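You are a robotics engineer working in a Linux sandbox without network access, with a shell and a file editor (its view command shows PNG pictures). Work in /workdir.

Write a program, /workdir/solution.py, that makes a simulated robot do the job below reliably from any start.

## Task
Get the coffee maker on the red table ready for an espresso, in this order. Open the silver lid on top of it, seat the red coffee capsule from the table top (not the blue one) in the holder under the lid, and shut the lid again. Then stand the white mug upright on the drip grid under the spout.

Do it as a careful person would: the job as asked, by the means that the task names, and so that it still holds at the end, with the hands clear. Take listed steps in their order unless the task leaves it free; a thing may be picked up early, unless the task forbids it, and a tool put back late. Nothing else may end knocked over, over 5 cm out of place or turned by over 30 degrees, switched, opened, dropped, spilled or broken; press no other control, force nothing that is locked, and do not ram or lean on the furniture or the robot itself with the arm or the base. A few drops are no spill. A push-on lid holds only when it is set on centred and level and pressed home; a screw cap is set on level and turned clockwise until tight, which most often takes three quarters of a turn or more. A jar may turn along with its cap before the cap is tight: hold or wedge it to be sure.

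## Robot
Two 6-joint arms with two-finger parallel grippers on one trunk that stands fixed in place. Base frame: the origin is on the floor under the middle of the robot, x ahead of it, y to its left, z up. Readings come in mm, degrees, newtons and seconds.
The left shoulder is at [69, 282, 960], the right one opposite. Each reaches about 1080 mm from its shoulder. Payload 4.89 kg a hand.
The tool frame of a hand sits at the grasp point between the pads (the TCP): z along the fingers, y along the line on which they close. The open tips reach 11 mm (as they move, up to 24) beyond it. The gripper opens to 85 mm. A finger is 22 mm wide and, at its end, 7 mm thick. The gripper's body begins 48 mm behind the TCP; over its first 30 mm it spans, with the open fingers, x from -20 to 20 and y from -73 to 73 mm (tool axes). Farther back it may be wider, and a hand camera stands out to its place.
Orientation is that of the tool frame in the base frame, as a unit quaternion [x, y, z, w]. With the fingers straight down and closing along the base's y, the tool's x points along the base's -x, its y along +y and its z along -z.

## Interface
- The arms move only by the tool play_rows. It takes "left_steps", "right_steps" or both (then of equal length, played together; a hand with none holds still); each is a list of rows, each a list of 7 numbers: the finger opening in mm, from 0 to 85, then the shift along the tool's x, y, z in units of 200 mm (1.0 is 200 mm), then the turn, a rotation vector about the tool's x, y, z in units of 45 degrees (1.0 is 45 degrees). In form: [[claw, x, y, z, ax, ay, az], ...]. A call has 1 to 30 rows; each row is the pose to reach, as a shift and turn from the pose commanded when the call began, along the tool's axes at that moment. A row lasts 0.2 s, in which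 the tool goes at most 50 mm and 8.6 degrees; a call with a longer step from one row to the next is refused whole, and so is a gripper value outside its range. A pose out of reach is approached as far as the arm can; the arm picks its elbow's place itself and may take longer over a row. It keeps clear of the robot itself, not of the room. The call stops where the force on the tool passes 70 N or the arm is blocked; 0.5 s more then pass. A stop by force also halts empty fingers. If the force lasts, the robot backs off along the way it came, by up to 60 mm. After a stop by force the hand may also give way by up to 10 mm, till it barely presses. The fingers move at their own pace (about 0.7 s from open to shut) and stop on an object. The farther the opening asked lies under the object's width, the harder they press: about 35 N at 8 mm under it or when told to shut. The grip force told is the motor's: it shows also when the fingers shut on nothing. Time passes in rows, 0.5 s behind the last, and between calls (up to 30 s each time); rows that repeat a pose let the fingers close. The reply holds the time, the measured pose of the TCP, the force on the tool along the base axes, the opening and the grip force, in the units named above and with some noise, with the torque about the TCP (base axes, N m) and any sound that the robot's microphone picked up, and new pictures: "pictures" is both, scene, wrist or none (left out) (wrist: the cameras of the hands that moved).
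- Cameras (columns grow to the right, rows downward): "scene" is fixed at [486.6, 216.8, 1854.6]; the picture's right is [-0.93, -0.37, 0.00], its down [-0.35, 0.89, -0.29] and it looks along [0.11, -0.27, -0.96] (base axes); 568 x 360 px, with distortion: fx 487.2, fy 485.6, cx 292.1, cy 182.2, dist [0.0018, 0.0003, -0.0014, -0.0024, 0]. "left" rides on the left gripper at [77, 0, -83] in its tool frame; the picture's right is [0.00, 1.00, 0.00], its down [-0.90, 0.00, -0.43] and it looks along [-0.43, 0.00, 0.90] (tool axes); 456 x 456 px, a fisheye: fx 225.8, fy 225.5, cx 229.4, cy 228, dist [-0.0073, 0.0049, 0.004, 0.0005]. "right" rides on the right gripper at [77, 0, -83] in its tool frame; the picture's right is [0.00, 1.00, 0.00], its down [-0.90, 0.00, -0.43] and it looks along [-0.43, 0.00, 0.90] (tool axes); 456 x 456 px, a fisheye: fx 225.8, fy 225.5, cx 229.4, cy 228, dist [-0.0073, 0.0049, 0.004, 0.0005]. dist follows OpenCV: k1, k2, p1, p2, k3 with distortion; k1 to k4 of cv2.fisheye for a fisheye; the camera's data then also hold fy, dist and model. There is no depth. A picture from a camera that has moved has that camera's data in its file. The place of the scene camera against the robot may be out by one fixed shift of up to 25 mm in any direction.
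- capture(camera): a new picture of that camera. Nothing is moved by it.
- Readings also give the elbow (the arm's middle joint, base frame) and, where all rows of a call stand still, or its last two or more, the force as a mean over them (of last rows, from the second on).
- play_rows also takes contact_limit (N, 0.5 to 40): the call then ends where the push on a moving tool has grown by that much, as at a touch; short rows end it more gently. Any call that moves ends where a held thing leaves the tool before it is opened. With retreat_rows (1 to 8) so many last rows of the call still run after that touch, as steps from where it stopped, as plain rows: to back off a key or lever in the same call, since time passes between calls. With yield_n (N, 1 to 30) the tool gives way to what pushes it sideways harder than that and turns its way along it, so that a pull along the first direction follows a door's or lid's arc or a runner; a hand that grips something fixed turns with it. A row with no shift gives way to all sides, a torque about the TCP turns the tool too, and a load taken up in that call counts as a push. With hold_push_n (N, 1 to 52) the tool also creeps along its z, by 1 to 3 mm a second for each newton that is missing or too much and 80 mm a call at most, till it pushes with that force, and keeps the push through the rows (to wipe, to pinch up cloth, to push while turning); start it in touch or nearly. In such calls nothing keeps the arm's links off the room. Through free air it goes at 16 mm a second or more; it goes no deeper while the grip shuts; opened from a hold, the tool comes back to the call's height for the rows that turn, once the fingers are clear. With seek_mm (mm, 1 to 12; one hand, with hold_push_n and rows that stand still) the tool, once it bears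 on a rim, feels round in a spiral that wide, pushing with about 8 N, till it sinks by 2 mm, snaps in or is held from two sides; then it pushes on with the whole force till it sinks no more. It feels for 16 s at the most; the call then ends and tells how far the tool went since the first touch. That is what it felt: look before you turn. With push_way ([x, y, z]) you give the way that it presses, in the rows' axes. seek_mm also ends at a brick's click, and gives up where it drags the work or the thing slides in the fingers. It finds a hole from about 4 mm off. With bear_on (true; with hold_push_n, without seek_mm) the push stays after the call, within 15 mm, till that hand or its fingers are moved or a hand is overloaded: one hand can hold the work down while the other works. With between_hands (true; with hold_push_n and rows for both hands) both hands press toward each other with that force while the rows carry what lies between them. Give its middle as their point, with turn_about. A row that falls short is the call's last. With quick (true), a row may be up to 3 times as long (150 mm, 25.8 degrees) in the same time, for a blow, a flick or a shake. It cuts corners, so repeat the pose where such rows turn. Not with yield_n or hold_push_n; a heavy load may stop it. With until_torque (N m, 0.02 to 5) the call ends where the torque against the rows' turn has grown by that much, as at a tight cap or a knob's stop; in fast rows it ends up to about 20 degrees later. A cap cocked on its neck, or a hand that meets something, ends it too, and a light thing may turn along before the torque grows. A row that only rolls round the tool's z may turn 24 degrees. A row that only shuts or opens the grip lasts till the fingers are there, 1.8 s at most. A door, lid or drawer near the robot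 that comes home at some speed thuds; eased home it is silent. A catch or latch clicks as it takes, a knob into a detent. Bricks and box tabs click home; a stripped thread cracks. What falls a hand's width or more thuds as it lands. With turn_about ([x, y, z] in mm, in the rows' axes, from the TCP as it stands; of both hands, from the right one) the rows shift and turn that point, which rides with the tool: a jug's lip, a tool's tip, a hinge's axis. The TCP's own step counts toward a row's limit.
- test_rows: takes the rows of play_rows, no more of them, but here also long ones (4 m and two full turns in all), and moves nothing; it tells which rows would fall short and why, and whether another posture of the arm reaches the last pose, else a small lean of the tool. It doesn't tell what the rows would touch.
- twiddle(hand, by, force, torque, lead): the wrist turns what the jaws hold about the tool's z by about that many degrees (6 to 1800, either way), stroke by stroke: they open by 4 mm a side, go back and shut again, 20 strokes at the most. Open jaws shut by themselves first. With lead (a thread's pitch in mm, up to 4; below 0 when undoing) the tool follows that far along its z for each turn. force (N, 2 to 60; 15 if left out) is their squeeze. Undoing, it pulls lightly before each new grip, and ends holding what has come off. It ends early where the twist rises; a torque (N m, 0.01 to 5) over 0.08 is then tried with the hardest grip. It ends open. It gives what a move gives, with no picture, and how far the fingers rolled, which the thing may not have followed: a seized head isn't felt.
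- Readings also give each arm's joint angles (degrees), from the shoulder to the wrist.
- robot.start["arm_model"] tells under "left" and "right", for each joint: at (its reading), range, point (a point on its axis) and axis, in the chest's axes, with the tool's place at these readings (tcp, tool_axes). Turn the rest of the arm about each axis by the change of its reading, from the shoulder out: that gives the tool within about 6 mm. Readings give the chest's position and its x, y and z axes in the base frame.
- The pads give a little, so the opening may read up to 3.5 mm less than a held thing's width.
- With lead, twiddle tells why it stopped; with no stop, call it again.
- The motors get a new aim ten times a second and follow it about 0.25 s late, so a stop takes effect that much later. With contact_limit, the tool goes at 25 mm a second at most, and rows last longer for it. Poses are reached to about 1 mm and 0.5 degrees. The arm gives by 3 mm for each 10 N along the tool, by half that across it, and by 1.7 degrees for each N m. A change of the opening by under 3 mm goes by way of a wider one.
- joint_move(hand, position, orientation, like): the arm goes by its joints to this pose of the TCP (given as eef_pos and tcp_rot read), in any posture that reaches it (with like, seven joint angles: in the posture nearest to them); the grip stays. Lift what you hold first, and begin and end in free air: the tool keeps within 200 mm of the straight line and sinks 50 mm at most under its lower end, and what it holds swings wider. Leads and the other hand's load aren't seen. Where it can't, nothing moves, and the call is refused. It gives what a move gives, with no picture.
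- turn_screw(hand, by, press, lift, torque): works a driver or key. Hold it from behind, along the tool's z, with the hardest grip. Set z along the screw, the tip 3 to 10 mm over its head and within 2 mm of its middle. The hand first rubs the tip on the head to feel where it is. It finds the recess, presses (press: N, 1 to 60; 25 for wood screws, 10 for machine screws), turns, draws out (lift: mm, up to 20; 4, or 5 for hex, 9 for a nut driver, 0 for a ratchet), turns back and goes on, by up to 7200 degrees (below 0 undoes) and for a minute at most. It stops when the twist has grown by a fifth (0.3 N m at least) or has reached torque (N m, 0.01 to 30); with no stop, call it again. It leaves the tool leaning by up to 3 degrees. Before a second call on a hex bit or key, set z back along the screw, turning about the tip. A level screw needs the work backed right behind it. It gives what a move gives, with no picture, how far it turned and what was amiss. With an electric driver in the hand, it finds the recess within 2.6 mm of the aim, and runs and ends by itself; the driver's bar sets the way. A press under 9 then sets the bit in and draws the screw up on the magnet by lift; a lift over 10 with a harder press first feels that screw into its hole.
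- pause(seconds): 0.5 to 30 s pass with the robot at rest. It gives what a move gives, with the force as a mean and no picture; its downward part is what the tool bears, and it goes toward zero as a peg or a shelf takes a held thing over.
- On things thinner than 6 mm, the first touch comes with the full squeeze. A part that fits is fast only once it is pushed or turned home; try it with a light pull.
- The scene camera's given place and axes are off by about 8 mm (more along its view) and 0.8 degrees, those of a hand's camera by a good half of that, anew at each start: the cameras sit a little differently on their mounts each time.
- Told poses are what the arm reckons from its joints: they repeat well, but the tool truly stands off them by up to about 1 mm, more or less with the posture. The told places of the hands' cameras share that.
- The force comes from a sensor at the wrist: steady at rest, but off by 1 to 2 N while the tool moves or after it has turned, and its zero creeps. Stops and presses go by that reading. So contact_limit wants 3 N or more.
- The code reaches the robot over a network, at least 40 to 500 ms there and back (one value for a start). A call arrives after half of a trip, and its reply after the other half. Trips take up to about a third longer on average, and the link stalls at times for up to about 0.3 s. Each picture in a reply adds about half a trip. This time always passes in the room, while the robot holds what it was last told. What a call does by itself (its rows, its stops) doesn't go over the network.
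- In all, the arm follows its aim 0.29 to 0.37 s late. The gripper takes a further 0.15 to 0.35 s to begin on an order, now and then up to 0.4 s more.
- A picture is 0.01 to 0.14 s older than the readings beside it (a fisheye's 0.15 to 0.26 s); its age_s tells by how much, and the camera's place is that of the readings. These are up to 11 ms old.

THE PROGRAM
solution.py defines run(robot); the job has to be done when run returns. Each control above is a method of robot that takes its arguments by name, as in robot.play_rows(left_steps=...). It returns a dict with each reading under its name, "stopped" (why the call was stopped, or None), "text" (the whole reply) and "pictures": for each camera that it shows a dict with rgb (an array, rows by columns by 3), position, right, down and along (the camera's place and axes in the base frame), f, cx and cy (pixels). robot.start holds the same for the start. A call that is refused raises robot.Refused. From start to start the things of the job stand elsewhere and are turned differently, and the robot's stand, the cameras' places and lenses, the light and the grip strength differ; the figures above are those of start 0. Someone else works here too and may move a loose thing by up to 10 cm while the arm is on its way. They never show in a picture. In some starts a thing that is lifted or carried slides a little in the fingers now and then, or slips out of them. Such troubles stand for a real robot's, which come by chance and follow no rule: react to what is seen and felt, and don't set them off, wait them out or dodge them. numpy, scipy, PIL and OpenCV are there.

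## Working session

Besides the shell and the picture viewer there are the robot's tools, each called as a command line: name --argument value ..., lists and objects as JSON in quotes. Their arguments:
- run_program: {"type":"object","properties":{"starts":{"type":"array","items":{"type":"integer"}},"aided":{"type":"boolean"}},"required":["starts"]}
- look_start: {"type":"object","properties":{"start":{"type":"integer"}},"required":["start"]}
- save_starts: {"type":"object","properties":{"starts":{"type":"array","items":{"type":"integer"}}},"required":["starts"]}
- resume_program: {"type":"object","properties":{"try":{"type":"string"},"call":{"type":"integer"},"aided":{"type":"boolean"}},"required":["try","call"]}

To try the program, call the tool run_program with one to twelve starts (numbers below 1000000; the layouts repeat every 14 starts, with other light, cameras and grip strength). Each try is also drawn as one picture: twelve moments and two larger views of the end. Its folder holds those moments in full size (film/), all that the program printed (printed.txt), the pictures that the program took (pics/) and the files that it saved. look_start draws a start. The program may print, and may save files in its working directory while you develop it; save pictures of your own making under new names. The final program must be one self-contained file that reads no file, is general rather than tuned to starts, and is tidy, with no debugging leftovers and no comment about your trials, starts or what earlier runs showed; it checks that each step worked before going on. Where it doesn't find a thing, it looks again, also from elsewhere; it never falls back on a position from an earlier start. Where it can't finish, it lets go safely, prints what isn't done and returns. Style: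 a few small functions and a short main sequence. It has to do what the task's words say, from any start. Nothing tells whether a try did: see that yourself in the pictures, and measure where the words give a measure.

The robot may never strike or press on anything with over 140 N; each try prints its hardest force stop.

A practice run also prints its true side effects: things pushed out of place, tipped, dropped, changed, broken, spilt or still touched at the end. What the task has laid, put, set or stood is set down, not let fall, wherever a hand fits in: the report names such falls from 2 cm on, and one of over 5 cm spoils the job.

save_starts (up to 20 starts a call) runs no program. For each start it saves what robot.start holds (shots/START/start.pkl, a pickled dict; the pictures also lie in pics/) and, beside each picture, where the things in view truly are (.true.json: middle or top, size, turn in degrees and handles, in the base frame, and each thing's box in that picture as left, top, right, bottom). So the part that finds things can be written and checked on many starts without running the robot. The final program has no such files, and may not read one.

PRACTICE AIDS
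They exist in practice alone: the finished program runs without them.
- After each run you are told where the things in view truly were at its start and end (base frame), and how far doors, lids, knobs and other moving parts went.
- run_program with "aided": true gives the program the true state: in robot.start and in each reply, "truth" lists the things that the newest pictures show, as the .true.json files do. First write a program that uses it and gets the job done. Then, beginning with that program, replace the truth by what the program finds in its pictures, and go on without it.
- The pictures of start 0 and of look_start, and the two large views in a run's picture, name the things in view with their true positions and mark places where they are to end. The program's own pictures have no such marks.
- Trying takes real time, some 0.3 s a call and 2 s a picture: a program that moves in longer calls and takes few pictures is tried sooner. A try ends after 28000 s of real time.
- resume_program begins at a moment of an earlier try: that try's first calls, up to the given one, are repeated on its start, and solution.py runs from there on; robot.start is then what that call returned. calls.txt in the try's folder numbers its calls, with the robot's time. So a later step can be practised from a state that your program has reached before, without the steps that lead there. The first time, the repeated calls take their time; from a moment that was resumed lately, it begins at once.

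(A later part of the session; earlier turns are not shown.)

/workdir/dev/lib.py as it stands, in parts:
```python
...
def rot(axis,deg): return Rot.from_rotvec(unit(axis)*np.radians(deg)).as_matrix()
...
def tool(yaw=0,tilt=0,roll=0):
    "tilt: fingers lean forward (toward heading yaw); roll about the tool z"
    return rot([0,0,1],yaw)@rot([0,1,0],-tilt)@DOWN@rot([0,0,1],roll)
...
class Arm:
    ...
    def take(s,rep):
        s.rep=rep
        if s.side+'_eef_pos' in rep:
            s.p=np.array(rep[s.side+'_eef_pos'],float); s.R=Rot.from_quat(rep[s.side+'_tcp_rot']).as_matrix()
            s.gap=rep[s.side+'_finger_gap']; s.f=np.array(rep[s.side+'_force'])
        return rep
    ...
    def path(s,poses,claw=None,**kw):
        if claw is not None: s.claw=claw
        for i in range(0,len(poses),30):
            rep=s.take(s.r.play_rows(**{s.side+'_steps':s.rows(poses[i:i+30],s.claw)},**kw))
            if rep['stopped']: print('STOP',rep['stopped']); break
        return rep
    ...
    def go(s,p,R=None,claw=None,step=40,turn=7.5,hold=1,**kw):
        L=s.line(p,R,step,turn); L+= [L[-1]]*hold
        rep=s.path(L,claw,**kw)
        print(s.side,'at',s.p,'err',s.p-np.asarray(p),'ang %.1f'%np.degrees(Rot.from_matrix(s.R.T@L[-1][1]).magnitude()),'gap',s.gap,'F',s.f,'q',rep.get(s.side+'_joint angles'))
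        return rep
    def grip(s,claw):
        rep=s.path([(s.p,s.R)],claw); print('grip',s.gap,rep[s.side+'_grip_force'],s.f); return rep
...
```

View /workdir/v/a.png

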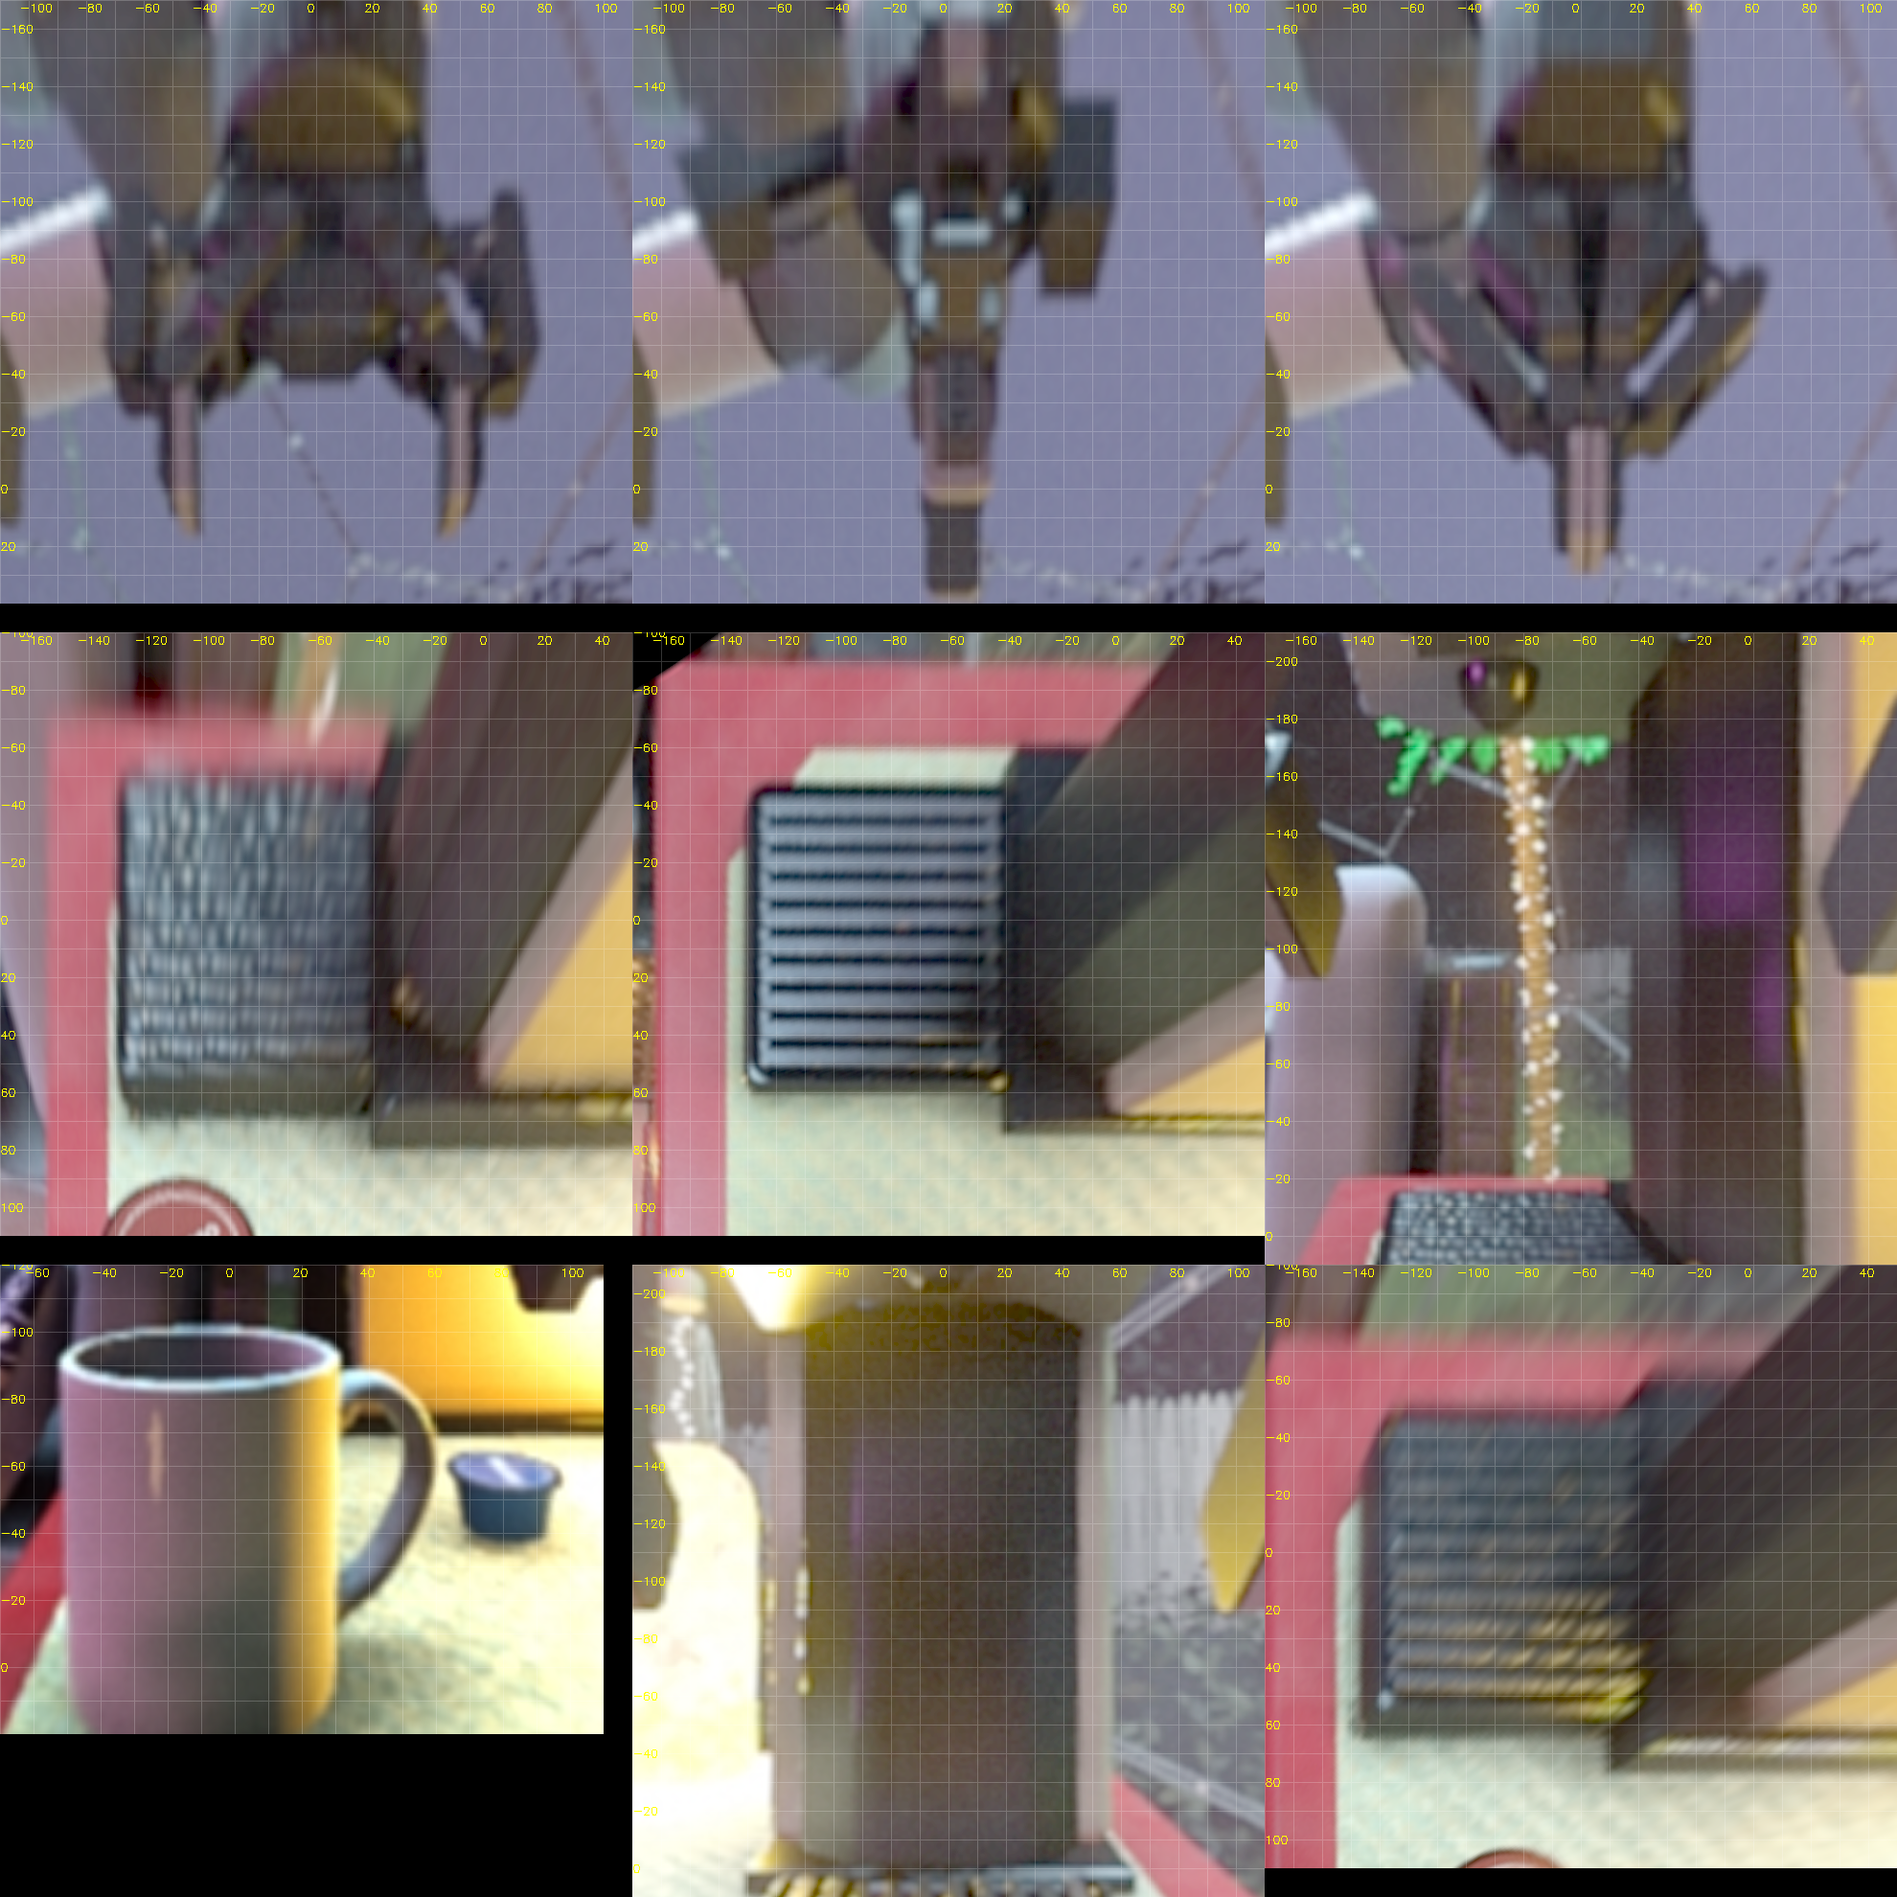

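```bash
cd /workdir; cat > dev/a1.py <<'EOF'
LOG=[]
def reach(gap): return 24-13*(gap/85)**2.2
def run(robot):
    try: job(robot)
    finally: pickle.dump(LOG,open('log.pkl','wb'))
def job(robot):
    T={}
    def upd(rep):
        for t in rep.get('truth',[]): T[t['name']]=t
    upd(robot.start)
    L=Arm(robot,'left'); R=Arm(robot,'right')
    def look(A,tag):
        rep=robot.capture(camera=A.side); upd(rep); A.take(rep); pic=dict(rep['pictures'][A.side])
        pic.update(tcp=A.p.copy(),R=A.R.copy(),gap=A.gap,side=A.side,tag=tag,truth=rep.get('truth')); LOG.append(pic); return pic
    def at(*v): return np.array(T['coffee maker lid']['pivot'])+v
    def say(tag,rep):
        print('  ',tag,rep['stopped'],[l for l in rep['text'].split('\n') if not l.startswith(('left','right','chest','time','truth'))])
    Z=np.array([0,0,1.])
    for off,h,t,r in [((-200,-190,120),20,20,0),((-170,-110,100),35,35,0),((-150,-90,100),35,35,70),((-150,-90,100),35,35,-70)]:
        R.go(at(*off),tool(h,t,r),hold=2); look(R,'calR')
    R.go(at(-250,-330,100),tool(0,10),hold=2); look(R,'table')
    for off,h,t,r in [((-110,0,130),0,10,0),((-110,0,100),0,20,-70),((-110,0,100),0,20,90)]:
        L.go(at(*off),tool(h,t,r),hold=2); look(L,'calL')
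    # lid
    def bar(phi,back=15):
        Rt=tool(0,15-phi*.3,90); return at(*rot([0,1,0],phi)@[-106,0,17])-Rt[:,2]*back,Rt
    L.go(*bar(0,45),claw=26)
    say('down',L.go(*bar(0),step=10,contact_limit=6)); L.grip(0)
    d=L.p-bar(0)[0]
    say('lift',L.path([(bar(f)[0]+d,bar(f)[1]) for f in [2,4,7,10,13,16,19,22,24,25,25]])); print(L.f,L.gap)
    L.grip(26); L.go(L.p-L.R[:,2]*50); look(L,'ajar'); print(T['coffee maker lid'])
    def under(phi,d=3):
        Rt=tool(0,70,0); tip=at(*rot([0,1,0],phi)@[-130,0,-48-d])
        return tip-Rt[:,2]*24,Rt
    L.go(at(-230,0,110),tool(0,45,0),claw=0)
    p,Rt=under(25,22); L.go(p+[-60,0,0],Rt); look(L,'ajar2'); L.go(p,Rt,contact_limit=6)
    say('push',L.path([under(f) for f in list(range(25,90,4))+[91,93,95,96.5,98,98]]))
    L.go(at(-170,0,140),tool(0,30,0),claw=85); L.go(at(-130,0,70),tool(0,15,0),hold=2); look(L,'open'); print(T['coffee maker lid'])
    L.go(at(-330,150,170),tool(0,15,0))
    # capsule
    tau=40; pinch=np.array([11-14*np.sin(np.radians(tau)),0,20.5-14*np.cos(np.radians(tau))])
    for k in range(3):
        c=np.array(T['coffee capsule']['centre'])+[0,0,13]
        R.go(c+[10,-20,130],tool(0,0),claw=85,hold=2); look(R,'capTop'); print(T['coffee capsule'])
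        c=np.array(T['coffee capsule']['centre'])+[0,0,13]
        Rt=tool(10,tau); p=c-Rt@pinch
        R.go(p+[-15,0,70],Rt,claw=68,hold=2); look(R,'capPre'); print(T['coffee capsule'])
        if np.linalg.norm(np.array(T['coffee capsule']['centre'])+[0,0,13]-c)>3: print('MOVED'); continue
        R.go(p+[0,0,25],Rt); say('cap down',R.go(p,Rt,contact_limit=6)); look(R,'capAt'); print(T['coffee capsule'])
        R.grip(35); look(R,'capGrip')
        def inhand(name='coffee capsule'):
            t=T[name]; print('   inhand',R.R.T@(np.array(t['centre'])-R.p),t['centre'],'tilt',t['tilt'],'yaw',t['yaw'],'gap',R.gap)
        inhand()
        ok=True
        hold=at(-76,0,-40)-Rt@pinch
        for w in [p+[0,0,40],np.array([min(p[0],at(-110,0,0)[0]),min(p[1],at(0,-170,0)[1]),p[2]+130]),at(-150,-150,20),hold+[-50,0,45],hold+[0,0,22]]:
            rep=R.go(w,Rt,step=25); look(R,'capHeld'); inhand()
            if rep['stopped'] or R.gap<40: say('LOST',rep); ok=False; break
        if not ok: R.go(R.p+[0,0,30],claw=85); continue
        say('seat',R.go(hold+[0,0,-3],Rt,step=5,contact_limit=4)); look(R,'capIn'); inhand()
        R.grip(62); R.go(R.p+[-10,0,30]); R.go(at(-140,-30,50),tool(20,25),claw=85,hold=2); look(R,'seated'); print(T['coffee capsule'],T.get('capsule holder'))
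        break
    R.go(at(-250,-330,100),tool(0,10))
    L.go(at(-130,0,70),tool(0,15,0),hold=2); look(L,'seatedL')
    # shut
    def over(phi,d=0):
        t=np.interp(phi,[0,50,100],[5,15,32]); Rt=tool(0,t,0)
        tip=at(*rot([0,1,0],phi)@[-128,0,d]); return tip-Rt@[11*min(1,max(0,(phi+t)/40)),0,24],Rt
    p,Rt=over(100,18); L.go(at(-150,0,220),Rt,claw=0); L.go(p+[-15,0,50],Rt); say('hook',L.go(p,Rt,contact_limit=6))
    for a,b in [(100,70),(70,40),(40,10)]:
        say('pull',L.path([over(f,2) for f in np.arange(a,b-1,-3)])); look(L,'closing'); print(L.f,T['coffee maker lid']['now'])
    say('press',L.path([over(f,0) for f in [7,5,3,1,0,-1,-2,-3]],contact_limit=10)); print(L.p-over(0)[0],L.f); look(L,'pressed'); print(T['coffee maker lid']['now'])
    L.go(at(-110,0,130),tool(0,10,0),claw=85,hold=2); look(L,'shut'); print(T['coffee maker lid'])
    L.go(at(-330,150,170),tool(0,15,0))
    # mug
    def mug():
        t=T['mug']; a=np.radians(t['yaw']); return np.array(t['centre'])+[-19*np.cos(a),-19*np.sin(a),t['foot_top_z'][1]-t['centre'][2]],t['yaw']
    wrap=lambda a:(a+180)%360-180
    for k in range(5):
        m,hd=mug(); R.go(m+[40,0,100],tool(0,0),claw=85,hold=2); look(R,'mugTop'); m,hd=mug(); print(T['mug'])
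        if abs(wrap(hd-70))>10 or m[0]>at(-70,0,0)[0]:
            turn=wrap(70-hd)
            opts=[(max(abs(h),abs(h+turn)),h) for h in range(-130,131,5) if min(abs(wrap(hd-h)),abs(wrap(hd-h-180)))<=45]
            h=min(opts)[1]; Rt=tool(h,0)
            R.go(m+[0,0,40],Rt,hold=2); look(R,'mugPre')
            if np.linalg.norm(mug()[0]-m)>3: print('MOVED'); continue
            say('mug down',R.go(m+[0,0,-12],Rt,contact_limit=6)); R.grip(0); look(R,'mugGrip'); inhand('mug')
            goal=at(-87,np.clip(m[1]-at(0,0,0)[1],-370,-200),0); goal[2]=m[2]
            ok=True
            for w,Rw in [(m+[0,0,-2],Rt),(goal+[0,0,-2],Rt),(goal+[0,0,-2],tool(h+turn/2,0)),(goal+[0,0,-2],tool(h+turn,0))]:
                rep=R.go(w,Rw,step=15,turn=6); look(R,'mugHeld'); inhand('mug')
                if rep['stopped'] or R.gap<70: say('LOST',rep); ok=False; break
            if ok: say('set',R.go(goal+[0,0,-16],step=4,contact_limit=5))
            R.grip(85); R.go(R.p+[0,0,50]); R.go(R.p+[0,0,30],tool((h+turn)/2,0)); continue
        h=hd-45; Rt=tool(h,62); u=rot(Z,h)@[1,0,0]; p=m-u*3-Z*16
        R.go(p-u*90+Z*70,Rt); R.go(p-u*70,Rt,hold=2); look(R,'mugSide')
        if np.linalg.norm(mug()[0]-m)>3: print('MOVED'); R.go(p-u*90+Z*100,Rt); continue
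        say('mug in',R.go(p,Rt,contact_limit=6)); R.grip(0); look(R,'mugGrip2'); inhand('mug')
        R2=tool(25,62); g=at(-87,-1,-197)-rot(Z,25)@[3,0,0]-Z*16; ok=True
        for w in [p+Z*19,g+[-35,-110,8],g+[-25,-30,8],g+Z*8]:
            rep=R.go(w,R2,step=15); look(R,'mugHeld2'); inhand('mug')
            if rep['stopped'] or R.gap<70: say('LOST',rep); ok=False; break
        if ok: say('set',R.go(g-Z*4,step=4,contact_limit=5)); print(R.p-g)
        R.grip(85); u=rot(Z,25)@[1,0,0]; R.go(R.p-u*80,step=20); look(R,'mugOut'); R.go(R.p-u*40+Z*60,tool(25,35),hold=2); look(R,'mugEnd'); print(T['mug'],T['coffee maker cup stand'])
        if ok: break
    R.go(at(-330,-200,50),tool(10,20)); look(R,'end')
EOF
cat dev/lib.py dev/a1.py > solution.py
```

```text
(no output)
```

run_program --starts '[6]' --aided true

```text
start 6: the program ran to its end; ended at 214 s after 117 calls; force stops 0; side effects: capsule decaf was pushed out of place; picture: runs/006_start6/film.png
truly, at the start (base frame, mm): coffee maker lid middle [828.0, 235.0, 1003.0], turned to -0.0 degrees (shut 0.0, open 100.0); coffee capsule middle [852.0, 61.0, 734.0], turned -1.0 degrees; mug middle [853.0, -92.0, 769.0], turned -129.0 degrees; coffee maker cup stand top [808.0, 234.0, 732.0], turned -90.0 degrees
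truly, at the end (base frame, mm): coffee maker lid middle [827.0, 235.0, 1004.0], turned to 0.9 degrees (shut 0.0, open 100.0); coffee capsule middle [852.0, 61.0, 734.0], turned -1.0 degrees; mug middle [815.0, 251.0, 780.0], turned 70.0 degrees
truly, parts that move: coffee maker lid turns from 0 (shut) to 100 (open) degrees: -0 at the start, -0 to 97.5 on the way, 0.9 at the end; lungo button slides from 0 (shut) to 2 (open) mm: -0 at the start, -0 to -0 on the way, -0 at the end; espresso button slides from 0 (shut) to 2 (open) mm: -0 at the start, -0 to -0 on the way, -0 at the end; yellow bottle lamp button slides from 0 (shut) to 2 (open) mm: -0 at the start, -0 to -0 on the way, -0 at the end; upper red drawer slides from 0 (shut) to 240 (open) mm: 0 at the start, 0 to 0 on the way, 0 at the end; lower red drawer slides from 0 (shut) to 240 (open) mm: 0 at the start, 0 to 0 on the way, 0 at the end
3] err [ 0.3  0.3 -0.7] ang 0.2 gap 85.3 F [-0.4 -4.4 -5.9] q [10.0, 55.7, 0.0, 106.6, 223.3, 76.8, -7.1]
right at [804.8 -78.5 801.5] err [0.  0.6 0.5] ang 0.5 gap 85.3 F [ 0.  -0.7  0. ] q [11.6, 59.4, 0.0, 93.8, 214.8, 77.8, -6.3]
   mug in None []
grip 78.8 36.6 [ 0.7 -0.3 -0.3]
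   inhand [21.4 12.7 29.7] [814.0, -60.0, 769.0] tilt 0 yaw 70.0 gap 78.8
right at [805.  -79.6 819.5] err [ 0.2 -0.5 -0.5] ang 0.2 gap 78.8 F [ 0.4 -0.7 -2.7] q [11.7, 57.1, 0.0, 94.6, 213.1, 78.3, -6.4]
   inhand [20.7 12.7 30.2] [815.0, -61.0, 787.0] tilt 1 yaw 70.0 gap 78.8
right at [769.9 123.  819.4] err [-0.4  0.3  0.4] ang 0.2 gap 78.8 F [ 0.9 -0.4 -2.9] q [30.0, 63.4, 0.0, 77.7, 203.1, 94.5, 2.3]
   inhand [22.  12.6 29.6] [779.0, 141.0, 786.0] tilt 1 yaw 70.0 gap 78.8
right at [779.6 202.4 819.4] err [-0.7 -0.3  0.4] ang 0.2 gap 78.8 F [ 0.7 -0.6 -2.8] q [35.0, 69.6, 0.0, 62.6, 193.8, 98.9, 4.7]
   inhand [21.8 13.  30.1] [789.0, 221.0, 786.0] tilt 1 yaw 70.0 gap 78.8
right at [805.3 233.3 819.4] err [0.  0.6 0.4] ang 0.7 gap 78.8 F [ 0.1 -0.7 -2.8] q [35.6, 74.6, 0.0, 51.0, 187.4, 98.8, 5.1]
   inhand [21.8 12.5 30.5] [815.0, 252.0, 786.0] tilt 0 yaw 70.0 gap 78.8
STOP stopped in row 5 (right hand): the force on the tool changed by as much as was asked; the commanded pose now lies on the row's line, as far along as the tool got
right at [805.6 232.9 812.6] err [0.3 0.2 5.6] ang 0.2 gap 78.8 F [ 0.7  0.5 -1.5] q [35.6, 75.4, 0.0, 50.7, 188.0, 98.9, 5.0]
   set stopped in row 5 (right hand): the force on the tool changed by as much as was asked; the commanded pose now lies on the row's line, as far along as the tool got ["stopped in row 5 (right hand): the force on the tool changed by as much as was asked; the commanded pose now lies on the row's line, as far along as the tool got"]
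[0.3 0.2 1.6]
grip 85.3 0.0 [0.9 0.2 0.2]
right at [732.6 198.6 812.1] err [-0.6 -0.5 -0.5] ang 0.0 gap 85.3 F [0.8 0.3 0. ] q [36.8, 66.7, 0.0, 71.4, 200.0, 99.9, 5.5]
right at [696.9 181.7 872.2] err [0.6 0.  0.1] ang 0.2 gap 85.3 F [ 0.5 -0.7  1.5] q [36.4, 50.1, 0.0, 73.9, 158.5, 96.6, 9.2]
{'name': 'mug', 'centre': [815.0, 251.0, 780.0], 'size': [116.0, 78.0, 95.0], 'yaw': 70.0, 'tilt': 0, 'foot_top_z': [732.0, 827.0], 'handles': [[833.0, 302.0, 787.0]]} {'name': 'coffee maker cup stand', 'top': [808.0, 234.0, 732.0], 'size': [90.0, 90.0], 'yaw': -90.0}
right at [ 564.2   34.8 1073.7] err [-0.8 -0.2 -0.3] ang 0.3 gap 85.3 F [-0.7  0.8  2.2] q [33.5, 16.5, 0.0, 88.1, 123.3, 97.8, 22.3]
```

```bash
cd /workdir; cut -c1-260 runs/006_start6/printed.txt | sed -e 's/ q \[.*//' | head -110
```

```text
right at [ 695.3   45.4 1144.2] err [0.3 0.4 0.2] ang 0.3 gap 85.3 F [ 0.2 -1.5 -1. ]
right at [ 724.7  124.8 1124.3] err [-0.3 -0.2  0.3] ang 0.2 gap 85.3 F [ 0.4 -1.3 -2.3]
right at [ 745.3  144.4 1123.8] err [ 0.3 -0.6 -0.2] ang 0.5 gap 85.3 F [1.4 1.5 0.8]
right at [ 745.   145.3 1124.2] err [0.  0.3 0.2] ang 0.5 gap 85.3 F [-1.2 -4.6 -4.1]
right at [ 645.   -94.8 1123.5] err [ 0.   0.2 -0.5] ang 0.4 gap 85.3 F [0.2 0.1 0.1]
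left at [ 784.8  235.3 1153.8] err [-0.2  0.3 -0.2] ang 0.3 gap 85.3 F [-0.2  0.  -0.9]
left at [ 785.2  235.3 1124.2] err [0.2 0.3 0.2] ang 0.3 gap 85.3 F [ 1.7 -2.3 -0.4]
left at [ 785.3  235.2 1123.9] err [ 0.3  0.2 -0.1] ang 0.3 gap 85.3 F [-2.2  3.2 -1.6]
left at [ 776.9  234.4 1084.8] err [-0.5 -0.6  0.3] ang 0.2 gap 26.0 F [-1.2  3.6 -0.6]
left at [ 785.2  235.1 1055.2] err [ 0.1  0.1 -0.3] ang 0.2 gap 26.0 F [-0.3  0.  -0.3]
   down None []
grip 6.8 36.8 [-3.3  0.3 -0.7]
   lift None []
[-6.3  0.4 -1.3] 6.8
grip 26.0 0.1 [-0.2 -0.1 -0.7]
left at [ 797.9  235.3 1148.1] err [1.7 0.4 0.1] ang 0.0 gap 26.0 F [ 0.2 -0.2  0.2]
{'name': 'coffee maker lid', 'centre': [825.0, 235.0, 1031.0], 'handles': [[804.0, 235.0, 1081.0]], 'moves': 'turns', 'axis': [0.0, 1.0, 0.0], 'pivot': [895.0, 235.0, 1024.0], 'now': 22.9, 'shut_open': [0.0, 100.0]}
left at [ 665.   234.3 1134.2] err [ 0.  -0.7  0.2] ang 0.7 gap 0.0 F [ 1.  -2.5 -1.3]
left at [ 664.9  235.1 1023.3] err [-0.1  0.1 -0.4] ang 0.4 gap 0.0 F [ 0.3 -2.1 -2.4]
left at [ 724.4  235.1 1023.8] err [-0.6  0.1  0.1] ang 0.4 gap 0.0 F [-0.1 -0.4 -0.2]
   push None []
left at [ 725.5  234.8 1163.5] err [ 0.5 -0.2 -0.5] ang 0.3 gap 85.3 F [ 1.  -0.6  1.6]
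left at [ 764.9  235.  1093.4] err [-0.1  0.  -0.6] ang 0.1 gap 85.3 F [ 0.7 -0.9  2.4]
{'name': 'coffee maker lid', 'centre': [883.0, 235.0, 1093.0], 'handles': [[926.0, 235.0, 1127.0]], 'moves': 'turns', 'axis': [0.0, 1.0, 0.0], 'pivot': [895.0, 235.0, 1024.0], 'now': 97.5, 'shut_open': [0.0, 100.0]}
left at [ 564.7  384.5 1195.2] err [-0.3 -0.5  1.2] ang 0.2 gap 85.3 F [ 1.1 -1.5  2. ]
right at [867.   -0.9 937. ] err [-73.  -30.9  59. ] ang 2.8 gap 85.3 F [-0.4 -0.6  0.4]
{'name': 'coffee capsule', 'centre': [930.0, 50.0, 735.0], 'size': [47.0, 47.0, 26.0], 'yaw': -90.0, 'tilt': 0, 'foot_top_z': [721.0, 748.0]}
right at [910.3  49.1 826.5] err [-0.  -0.1 -0.3] ang 0.5 gap 68.1 F [ 0.3 -0.3 -2. ]
{'name': 'coffee capsule', 'centre': [930.0, 50.0, 735.0], 'size': [47.0, 47.0, 26.0], 'yaw': -90.0, 'tilt': 0, 'foot_top_z': [721.0, 748.0]}
right at [925.1  49.7 781.6] err [-0.2  0.5 -0.2] ang 0.1 gap 68.1 F [ 0.5 -0.5 -2.2]
right at [925.3  48.7 757. ] err [-0.  -0.5  0.2] ang 0.1 gap 68.1 F [ 0.4  0.6 -0.2]
   cap down None []
{'name': 'coffee capsule', 'centre': [930.0, 50.0, 735.0], 'size': [47.0, 47.0, 26.0], 'yaw': -90.0, 'tilt': 0, 'foot_top_z': [721.0, 748.0]}
grip 46.0 34.7 [ 0.9  0.2 -0.1]
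   inhand [10.2  0.5 20. ] [930.0, 50.0, 735.0] tilt 0 yaw -90.0 gap 46.0
right at [925.2  49.8 796.2] err [-0.1  0.6 -0.6] ang 0.1 gap 46.0 F [0.8 0.2 0.1]
   inhand [10.5  0.3 20.2] [930.0, 51.0, 774.0] tilt 1 yaw -90.0 gap 46.0
right at [784.   49.6 886.8] err [-1.   0.4  0. ] ang 0.1 gap 46.0 F [ 0.4  0.6 -0.1]
   inhand [10.1  0.5 20. ] [789.0, 51.0, 865.0] tilt 1 yaw -90.0 gap 46.0
right at [ 744.4   85.2 1043.9] err [-0.6  0.2 -0.1] ang 0.1 gap 46.0 F [ 0.   1.  -0.1]
   inhand [ 9.8 -0.2 20.4] [750.0, 86.0, 1022.0] tilt 1 yaw -90.0 gap 46.0
right at [ 764.8  234.  1036.5] err [ 0.5 -0.2 -1.3] ang 0.5 gap 46.0 F [-0.7  0.3 -0.1]
   inhand [10.4  0.3 20.6] [770.0, 235.0, 1014.0] tilt 1 yaw -91.0 gap 46.0
right at [ 815.4  234.1 1014.9] err [ 1.1 -0.1  0.1] ang 0.1 gap 46.0 F [0.2 1.  0.2]
   inhand [10.5  0.1 19.8] [820.0, 235.0, 993.0] tilt 1 yaw -90.0 gap 46.0
STOP stopped in row 7 (right hand): the force on the tool changed by as much as was asked; the commanded pose now lies on the row's line, as far along as the tool got
right at [814.2 234.3 996.5] err [-0.1  0.1  6.7] ang 0.2 gap 46.0 F [-0.5 -0.8  1.2]
   seat stopped in row 7 (right hand): the force on the tool changed by as much as was asked; the commanded pose now lies on the row's line, as far along as the tool got ["stopped in row 7 (right hand): the force on the tool changed by as much as was asked; th
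   inhand [10.7 -0.1 20.4] [819.0, 235.0, 974.0] tilt 1 yaw -90.0 gap 46.0
grip 62.9 0.1 [-0.3 -0.8 -0.2]
right at [ 804.   234.5 1026.1] err [-0.2  0.2 -0.4] ang 0.0 gap 62.9 F [-0.9  0.5 -1. ]
right at [ 755.2  204.3 1074.5] err [ 0.2 -0.7  0.5] ang 0.2 gap 85.3 F [-0.7 -0.6  0.6]
{'name': 'coffee capsule', 'centre': [819.0, 235.0, 971.0], 'size': [47.0, 47.0, 26.0], 'yaw': -91.0, 'tilt': 0, 'foot_top_z': [958.0, 985.0]} {'name': 'capsule holder', 'top': [819.0, 235.0, 958.0], 'size': [52.0, 52.0], 'yaw': -90.0}
right at [ 645.6  -95.3 1123.4] err [ 0.6 -0.3 -0.6] ang 0.5 gap 85.3 F [-1.2 -0.3  1.5]
left at [ 765.7  235.3 1092.9] err [ 0.7  0.3 -1.1] ang 0.3 gap 85.3 F [ 0.7 -1.3  2.4]
left at [ 744.8  235.3 1245. ] err [-0.2  0.3  1. ] ang 0.3 gap 0.0 F [ 0.5 -0.9  1.5]
left at [ 916.4  235.1 1222.1] err [-0.2  0.1 -1. ] ang 0.3 gap 0.0 F [ 0.3 -0.7  1.4]
left at [ 931.6  235.2 1173.2] err [0.  0.2 0.1] ang 0.4 gap 0.0 F [-0.4  0.1 -0.4]
   hook None []
   pull None []
[0.5 0.  0.3] 69.6
   pull None []
[ 0.5 -0.2  0.4] 39.8
   pull None []
[ 0.  -0.6  1.3] 9.0
STOP stopped in row 7 (left hand): the force on the tool changed by as much as was asked; the commanded pose now lies on the row's line, as far along as the tool got
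   press stopped in row 7 (left hand): the force on the tool changed by as much as was asked; the commanded pose now lies on the row's line, as far along as the tool got ["stopped in row 7 (left hand): the force on the tool changed by as much as was asked; the
[0.7 0.5 5.9] [ 0.8 -0.1  1.2]
0.9
left at [ 785.1  235.4 1153.6] err [ 0.1  0.4 -0.4] ang 0.7 gap 85.3 F [ 0.6 -0.1 -0.7]
{'name': 'coffee maker lid', 'centre': [827.0, 235.0, 1004.0], 'handles': [[789.0, 235.0, 1043.0]], 'moves': 'turns', 'axis': [0.0, 1.0, 0.0], 'pivot': [895.0, 235.0, 1024.0], 'now': 0.9, 'shut_open': [0.0, 100.0]}
left at [ 564.9  384.2 1194. ] err [-0.1 -0.8  0. ] ang 0.3 gap 85.3 F [ 0.5 -0.2 -0.7]
right at [895.4 -78.3 923.9] err [-9.6 -1.1  6.9] ang 0.5 gap 85.3 F [-1.6 -0.2  2.7]
{'name': 'mug', 'centre': [853.0, -92.0, 769.0], 'size': [116.0, 78.0, 95.0], 'yaw': -129.0, 'tilt': 0, 'foot_top_z': [721.0, 817.0], 'handles': [[819.0, -133.0, 777.0]]}
right at [865.5 -76.6 856.3] err [ 0.5  0.6 -0.7] ang 0.1 gap 85.3 F [-1.8 -4.4  1.1]
right at [864.8 -77.7 805.5] err [-0.2 -0.5  0.5] ang 0.1 gap 85.3 F [-0.1  0.2  0.1]
   mug down None []
grip 78.5 36.9 [ 0.2 -0.3  0. ]
   inhand [16.2  9.1 36.7] [853.0, -92.0, 769.0] tilt 0 yaw -129.0 gap 78.5
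right at [864.8 -77.5 814.4] err [-0.2 -0.3 -0.6] ang 0.3 gap 78.5 F [-0.4  0.2 -3.4]
   inhand [16.2  9.2 36.5] [853.0, -92.0, 778.0] tilt 1 yaw -129.0 gap 78.5
right at [808.6 -77.4 815. ] err [ 0.6 -0.2  0. ] ang 0.2 gap 78.5 F [ 0.3 -0.4 -3.4]
   inhand [15.5  9.1 36. ] [797.0, -91.0, 779.0] tilt 0 yaw -129.0 gap 78.5
right at [807.1 -77.3 815.3] err [-0.9 -0.1  0.3] ang 0.4 gap 78.5 F [ 0.2  3.9 -1.8]
   inhand [16.2  8.2 36.3] [791.0, -69.0, 779.0] tilt 0 yaw 151.0 gap 78.5
right at [808.1 -76.9 814.3] err [ 0.1  0.3 -0.7] ang 0.4 gap 78.5 F [1.2 8.2 0.5]
   inhand [16.   8.5 36.2] [814.0, -60.0, 778.0] tilt 1 yaw 70.0 gap 78.5
STOP stopped in row 5 (right hand): the force on the tool changed by as much as was asked; the commanded pose now lies on the row's line, as far along as the tool got
right at [808.6 -76.8 805.5] err [0.6 0.4 4.5] ang 0.2 gap 78.5 F [ 0.4 -0.1 -1.9]
   set stopped in row 5 (right hand): the force on the tool changed by as much as was asked; the commanded pose now lies on the row's line, as far along as the tool got ["stopped in row 5 (right hand): the force on the tool changed by as much as was asked; the
grip 85.3 0.1 [-0.4 -0.5 -0.2]
right at [808.9 -77.  855.8] err [ 0.2 -0.2  0.3] ang 0.0 gap 85.3 F [-0.4  0.5 -0.2]
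right at [808.3 -76.8 885.7] err [-0.6  0.2 -0.1] ang 0.4 gap 85.3 F [-0.8 -1.9 -1.4]
right at [848.1 -78.  925.5] err [ 0.6 -0.1 -0.5] ang 0.3 gap 85.3 F [-0.9 -3.3 -2.4]
{'name': 'mug', 'centre': [814.0, -60.0, 769.0], 'size': [116.0, 78.0, 95.0], 'yaw': 70.0, 'tilt': 0, 'foot_top_z': [721.0, 817.0], 'handles': [[832.0, -9.0, 777.0]]}
right at [ 723.  -117.4  871.4] err [-0.2 -0.2  0.4] ang 0.1 gap 85.3 F [ 0.8 -4.5 -5.2]
right at [ 741.6 -108.4  800.3] err [ 0.3  0.3 -0.7] ang 0.2 gap 85.3 F [-0.4 -4.4 -5.9]
right at [804.8 -78.5 801.5] err [0.  0.6 0.5] ang 0.5 gap 85.3 F [ 0.  -0.7  0. ]
   mug in None []
grip 78.8 36.6 [ 0.7 -0.3 -0.3]
   inhand [21.4 12.7 29.7] [814.0, -60.0, 769.0] tilt 0 yaw 70.0 gap 78.8
right at [805.  -79.6 819.5] err [ 0.2 -0.5 -0.5] ang 0.2 gap 78.8 F [ 0.4 -0.7 -2.7]
   inhand [20.7 12.7 30.2] [815.0, -61.0, 787.0] tilt 1 yaw 70.0 gap 78.8
right at [769.9 123.  819.4] err [-0.4  0.3  0.4] ang 0.2 gap 78.8 F [ 0.9 -0.4 -2.9]
   inhand [22.  12.6 29.6] [779.0, 141.0, 786.0] tilt 1 yaw 70.0 gap 78.8
right at [779.6 202.4 819.4] err [-0.7 -0.3  0.4] ang 0.2 gap 78.8 F [ 0.7 -0.6 -2.8]
   inhand [21.8 13.  30.1] [789.0, 221.0, 786.0] tilt 1 yaw 70.0 gap 78.8
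right at [805.3 233.3 819.4] err [0.  0.6 0.4] ang 0.7 gap 78.8 F [ 0.1 -0.7 -2.8]
   inhand [21.8 12.5 30.5] [815.0, 252.0, 786.0] tilt 0 yaw 70.0 gap 78.8
STOP stopped in row 5 (right hand): the force on the tool changed by as much as was asked; the commanded pose now lies on the row's line, as far along as the tool got
```

```bash
cd /workdir; python3 -c "
import pickle
L=pickle.load(open('runs/006_start6/log.pkl','rb'))
for p in L[:60:3]: print(p['tag'],[(t['name'],t.get('centre')) for t in p['truth'] if 'caps' in t['name']], len(p['truth']))
"; grep -n "" runs/006_start6/calls.txt | sed -n 66,82p | tr '\n' ';'
cat > dev/e5.py <<'EOF'
def run(robot):
    L=Arm(robot,'left'); L.claw=0
    def say(tag,rep):
        print('  ',tag,[l for l in rep['text'].split('\n') if not l.startswith(('left','right','chest','time','truth'))], L.p, L.f, robot.capture(camera='left')['truth'][0]['now'])
    say('start',robot.start)
    for k in range(10):
        say(k,L.path([(L.p+[0,0,-1.2],L.R)]*3))
        if L.f[2]>28: break
    say('up',L.go(L.p+[0,0,30]))
EOF
cat dev/lib.py dev/e5.py > solution.py
```

```text
calR [('coffee capsule', [852.0, 61.0, 734.0]), ('capsule coffee maker', [936.0, 234.0, 873.0])] 8
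calR [('coffee capsule', [852.0, 61.0, 734.0]), ('capsule coffee maker', [936.0, 234.0, 873.0]), ('coffee capsule', [930.0, 50.0, 735.0])] 12
calL [('coffee capsule', [852.0, 61.0, 734.0]), ('capsule coffee maker', [936.0, 234.0, 873.0])] 11
ajar2 [('coffee capsule', [852.0, 61.0, 734.0]), ('capsule coffee maker', [936.0, 234.0, 873.0]), ('coffee capsule', [930.0, 50.0, 735.0])] 12
capPre [('coffee capsule', [852.0, 61.0, 734.0]), ('capsule holder', None), ('coffee capsule', [930.0, 50.0, 735.0]), ('capsule coffee maker', [937.0, 234.0, 873.0])] 16
capHeld [('coffee capsule', [852.0, 61.0, 734.0]), ('capsule holder', None), ('coffee capsule', [930.0, 51.0, 774.0]), ('capsule coffee maker', [937.0, 234.0, 873.0])] 16
capHeld [('coffee capsule', [852.0, 61.0, 734.0]), ('capsule holder', None), ('coffee capsule', [770.0, 235.0, 1014.0]), ('capsule coffee maker', [937.0, 234.0, 873.0])] 15
seated [('coffee capsule', [852.0, 61.0, 734.0]), ('capsule holder', None), ('coffee capsule', [819.0, 235.0, 971.0]), ('capsule coffee maker', [937.0, 234.0, 873.0])] 15
closing [('coffee capsule', [852.0, 61.0, 734.0]), ('capsule holder', None), ('coffee capsule', [819.0, 235.0, 971.0]), ('capsule coffee maker', [936.0, 234.0, 873.0])] 14
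shut [('coffee capsule', [852.0, 61.0, 734.0]), ('capsule holder', None), ('coffee capsule', [819.0, 235.0, 971.0]), ('capsule coffee maker', [936.0, 234.0, 873.0])] 13
mugGrip [('coffee capsule', [852.0, 61.0, 734.0]), ('capsule coffee maker', [936.0, 234.0, 873.0]), ('coffee capsule', [819.0, 235.0, 971.0])] 16
mugHeld [('coffee capsule', [852.0, 61.0, 734.0]), ('capsule coffee maker', [936.0, 234.0, 873.0]), ('coffee capsule', [819.0, 235.0, 971.0])] 16
mugSide [('coffee capsule', [852.0, 61.0, 734.0]), ('coffee capsule', [819.0, 235.0, 971.0]), ('capsule coffee maker', [936.0, 234.0, 873.0])] 14
mugHeld2 [('coffee capsule', [852.0, 61.0, 734.0]), ('coffee capsule', [819.0, 235.0, 971.0]), ('capsule coffee maker', [936.0, 235.0, 873.0])] 16
mugOut [('coffee capsule', [852.0, 61.0, 734.0]), ('coffee capsule', [819.0, 235.0, 971.0]), ('capsule coffee maker', [936.0, 235.0, 873.0])] 16
66:66 127.7 s play_rows;67:67 128.0 s capture;68:68 131.3 s play_rows;69:69 131.6 s capture;70:70 134.1 s play_rows;71:71 134.4 s capture;72:72 136.6 s play_rows;73:73 137.0 s capture;74:74 139.8 s play_rows;75:75 142.7 s play_rows;76:76 143.1 s capture;77:77 146.8 s play_rows;78:78 147.1 s capture;79:79 150.5 s play_rows;80:80 152.8 s play_rows;81:81 153.1 s capture;82:82 154.7 s play_rows;
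```

resume_program --try "006_start6" --call 73 --aided true

```text
start 6: the program ran to its end; ended at 161 s after 23 calls; force stops 0; side effects: capsule decaf was pushed out of place; picture: runs/007_start6/film.png
truly, at the start (base frame, mm): coffee maker lid middle [828.0, 235.0, 1003.0], turned to -0.0 degrees (shut 0.0, open 100.0); coffee capsule middle [852.0, 61.0, 734.0], turned -1.0 degrees; mug middle [853.0, -92.0, 769.0], turned -129.0 degrees; coffee maker cup stand top [808.0, 234.0, 732.0], turned -90.0 degrees
truly, at the end (base frame, mm): coffee maker lid middle [827.0, 235.0, 1004.0], turned to 0.9 degrees (shut 0.0, open 100.0); coffee capsule middle [852.0, 61.0, 734.0], turned -1.0 degrees; mug middle [853.0, -92.0, 769.0], turned -129.0 degrees; coffee maker cup stand top [808.0, 234.0, 732.0], turned -90.0 degrees; espresso button middle [994.0, 265.0, 1027.0], slid to -0.0 (shut 0.0, open 2.0); lungo button middle [994.0, 205.0, 1028.0], slid to -0.0 (shut 0.0, open 2.0); capsule coffee maker middle [936.0, 234.0, 873.0], turned -90.0 degrees; yellow bottle lamp button middle [1084.0, 71.0, 1035.0], slid to -0.0 (shut 0.0, open 2.0); water tank middle [1075.0, 234.0, 852.0], turned -90.0 degrees; drip grid middle [809.0, 234.0, 729.0], turned -90.0 degrees; drip pan middle [809.0, 234.0, 727.0], turned -90.0 degrees
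truly, parts that move: coffee maker lid turns from 0 (shut) to 100 (open) degrees: -0 at the start, -0 to 97.5 on the way, 0.9 at the end; lungo button slides from 0 (shut) to 2 (open) mm: -0 at the start, -0 to -0 on the way, -0 at the end; espresso button slides from 0 (shut) to 2 (open) mm: -0 at the start, -0 to -0 on the way, -0 at the end; yellow bottle lamp button slides from 0 (shut) to 2 (open) mm: -0 at the start, -0 to -0 on the way, -0 at the end; upper red drawer slides from 0 (shut) to 240 (open) mm: 0 at the start, 0 to 0 on the way, 0 at the end; lower red drawer slides from 0 (shut) to 240 (open) mm: 0 at the start, 0 to 0 on the way, 0 at the end
   start ['taken'] [ 785.2  235.4 1153.6] [ 0.4  0.1 -0.7] 0.9
   0 [] [ 785.3  235.6 1152.5] [ 0.3 -0.6 -0.2] 0.9
   1 [] [ 785.3  235.4 1151.5] [ 0.2  0.1 -0.1] 0.9
   2 [] [ 785.4  235.1 1149.9] [-0.4 -0.1  0.1] 0.9
   3 [] [ 785.5  235.4 1148.9] [-0.1 -0.1  0.3] 0.9
   4 [] [ 785.2  235.3 1147.7] [0.2 0.  0.3] 0.9
   5 [] [ 785.4  235.2 1146.6] [ 0.2  0.1 -0.3] 0.9
   6 [] [ 785.3  235.3 1145.1] [ 0.  -0.1 -0.3] 0.9
   7 [] [ 785.5  235.4 1144.1] [ 0.1 -0.2 -0.3] 0.9
   8 [] [ 785.3  235.2 1142.9] [ 0.1 -0.2 -0.4] 0.9
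   9 [] [ 785.3  235.3 1141.5] [-0.1  0.  -0.1] 0.9
left at [ 785.3  235.3 1171. ] err [ 0.   0.  -0.5] ang 0.0 gap 0.0 F [ 0.4 -0.2  0. ] q [4.1, 29.9, 0.0, 50.6, 90.0, 90.4, 3.8]
   up [] [ 785.3  235.3 1171. ] [ 0.4 -0.2  0. ] 0.9
```

resume_program --try "006_start6" --call 71 --aided true

```text
start 6: the program ran to its end; ended at 158 s after 23 calls; force stops 0; side effects: capsule decaf was pushed out of place; picture: runs/008_start6/film.png
truly, at the start (base frame, mm): coffee maker lid middle [828.0, 235.0, 1003.0], turned to -0.0 degrees (shut 0.0, open 100.0); coffee capsule middle [852.0, 61.0, 734.0], turned -1.0 degrees; mug middle [853.0, -92.0, 769.0], turned -129.0 degrees; coffee maker cup stand top [808.0, 234.0, 732.0], turned -90.0 degrees
truly, at the end (base frame, mm): coffee maker lid middle [827.0, 235.0, 1004.0], turned to 0.9 degrees (shut 0.0, open 100.0); coffee capsule middle [852.0, 61.0, 734.0], turned -1.0 degrees; mug middle [853.0, -92.0, 769.0], turned -129.0 degrees; coffee maker cup stand top [808.0, 234.0, 732.0], turned -90.0 degrees; espresso button middle [994.0, 265.0, 1027.0], slid to -0.0 (shut 0.0, open 2.0); lungo button middle [994.0, 205.0, 1028.0], slid to -0.0 (shut 0.0, open 2.0); capsule coffee maker middle [936.0, 235.0, 873.0], turned -90.0 degrees; drip grid middle [809.0, 234.0, 729.0], turned -90.0 degrees; drip pan middle [809.0, 234.0, 727.0], turned -90.0 degrees; yellow bottle lamp button middle [1084.0, 71.0, 1035.0], slid to -0.0 (shut 0.0, open 2.0); water tank middle [1075.0, 234.0, 852.0], turned -90.0 degrees; yellow bottle lamp middle [1084.0, 71.0, 878.0], turned -70.0 degrees; woven table mat middle [954.0, 24.0, 698.0], turned -90.0 degrees
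truly, parts that move: coffee maker lid turns from 0 (shut) to 100 (open) degrees: -0 at the start, -0 to 97.5 on the way, 0.9 at the end; lungo button slides from 0 (shut) to 2 (open) mm: -0 at the start, -0 to -0 on the way, -0 at the end; espresso button slides from 0 (shut) to 2 (open) mm: -0 at the start, -0 to -0 on the way, -0 at the end; yellow bottle lamp button slides from 0 (shut) to 2 (open) mm: -0 at the start, -0 to -0 on the way, -0 at the end; upper red drawer slides from 0 (shut) to 240 (open) mm: 0 at the start, 0 to 0 on the way, 0 at the end; lower red drawer slides from 0 (shut) to 240 (open) mm: 0 at the start, 0 to 0 on the way, 0 at the end
   start ['taken'] [ 766.8  235.6 1053.8] [ 0.6 -0.2  0.8] 0.9
   0 [] [ 766.1  235.6 1053.7] [ 1.2 -0.3  2.4] 0.9
   1 [] [ 766.1  235.6 1053.7] [ 0.9 -0.3  4.4] 0.9
   2 [] [ 766.1  235.6 1053.6] [0.9 0.  8.1] 0.9
   3 [] [ 766.   235.6 1053.6] [0.5 0.1 9.9] 0.9
   4 [] [ 766.   235.5 1053.6] [ 0.4  0.1 11.6] 0.9
   5 [] [ 766.   235.5 1053.6] [ 0.4  0.2 13.7] 0.9
   6 [] [ 766.   235.5 1053.5] [ 0.3  0.  15.5] 0.9
   7 [] [ 766.   235.5 1053.5] [ 0.5  0.  17.5] 0.9
   8 [] [ 765.9  235.3 1053.4] [ 0.3 -0.5 21.2] 0.9
   9 [] [ 766.   234.9 1053.2] [-0.1 -0.5 22.9] 0.9
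left at [ 766.1  235.4 1071.4] err [  0.1   0.5 -11.8] ang 0.3 gap 0.0 F [ 0.1 -0.1 -0.4] q [4.2, 29.0, 0.0, 65.1, 99.1, 90.3, 4.3]
   up [] [ 766.1  235.4 1071.4] [ 0.1 -0.1 -0.4] 0.9
```

```bash
cd /workdir; python3 - <<'EOF'
s=open('dev/a1.py').read()
s=s.replace("for t in rep.get('truth',[]): T[t['name']]=t","for t in rep.get('truth',[])[::-1]: T[t['name']]=t")
s=s.replace("R.go(c+[10,-20,130],tool(0,0),claw=85,hold=2)","R.go(c+[-10,-20,130],tool(15,15),claw=85,hold=2)")
s=s.replace("R.go(m+[40,0,100],tool(0,0),claw=85,hold=2)","R.go(m+[20,0,90],tool(10,10),claw=85,hold=2)")
s=s.replace("print('  ',tag,rep['stopped'],","print('  ',tag,")
s=s.replace("print(T['coffee capsule'])","print('cap',T['coffee capsule']['centre'])").replace("print(T['mug'])","print('mug',T['mug']['centre'],T['mug']['yaw'])")
open('dev/a1.py','w').write(s)
s=open('dev/lib.py').read()
s=s.replace("        print(s.side,'at'","        if np.linalg.norm(s.p-np.asarray(p))>3: print(s.side,'at'")
open('dev/lib.py','w').write(s)
EOF
cat dev/lib.py dev/a1.py > solution.py
```

```text
(no output)
```

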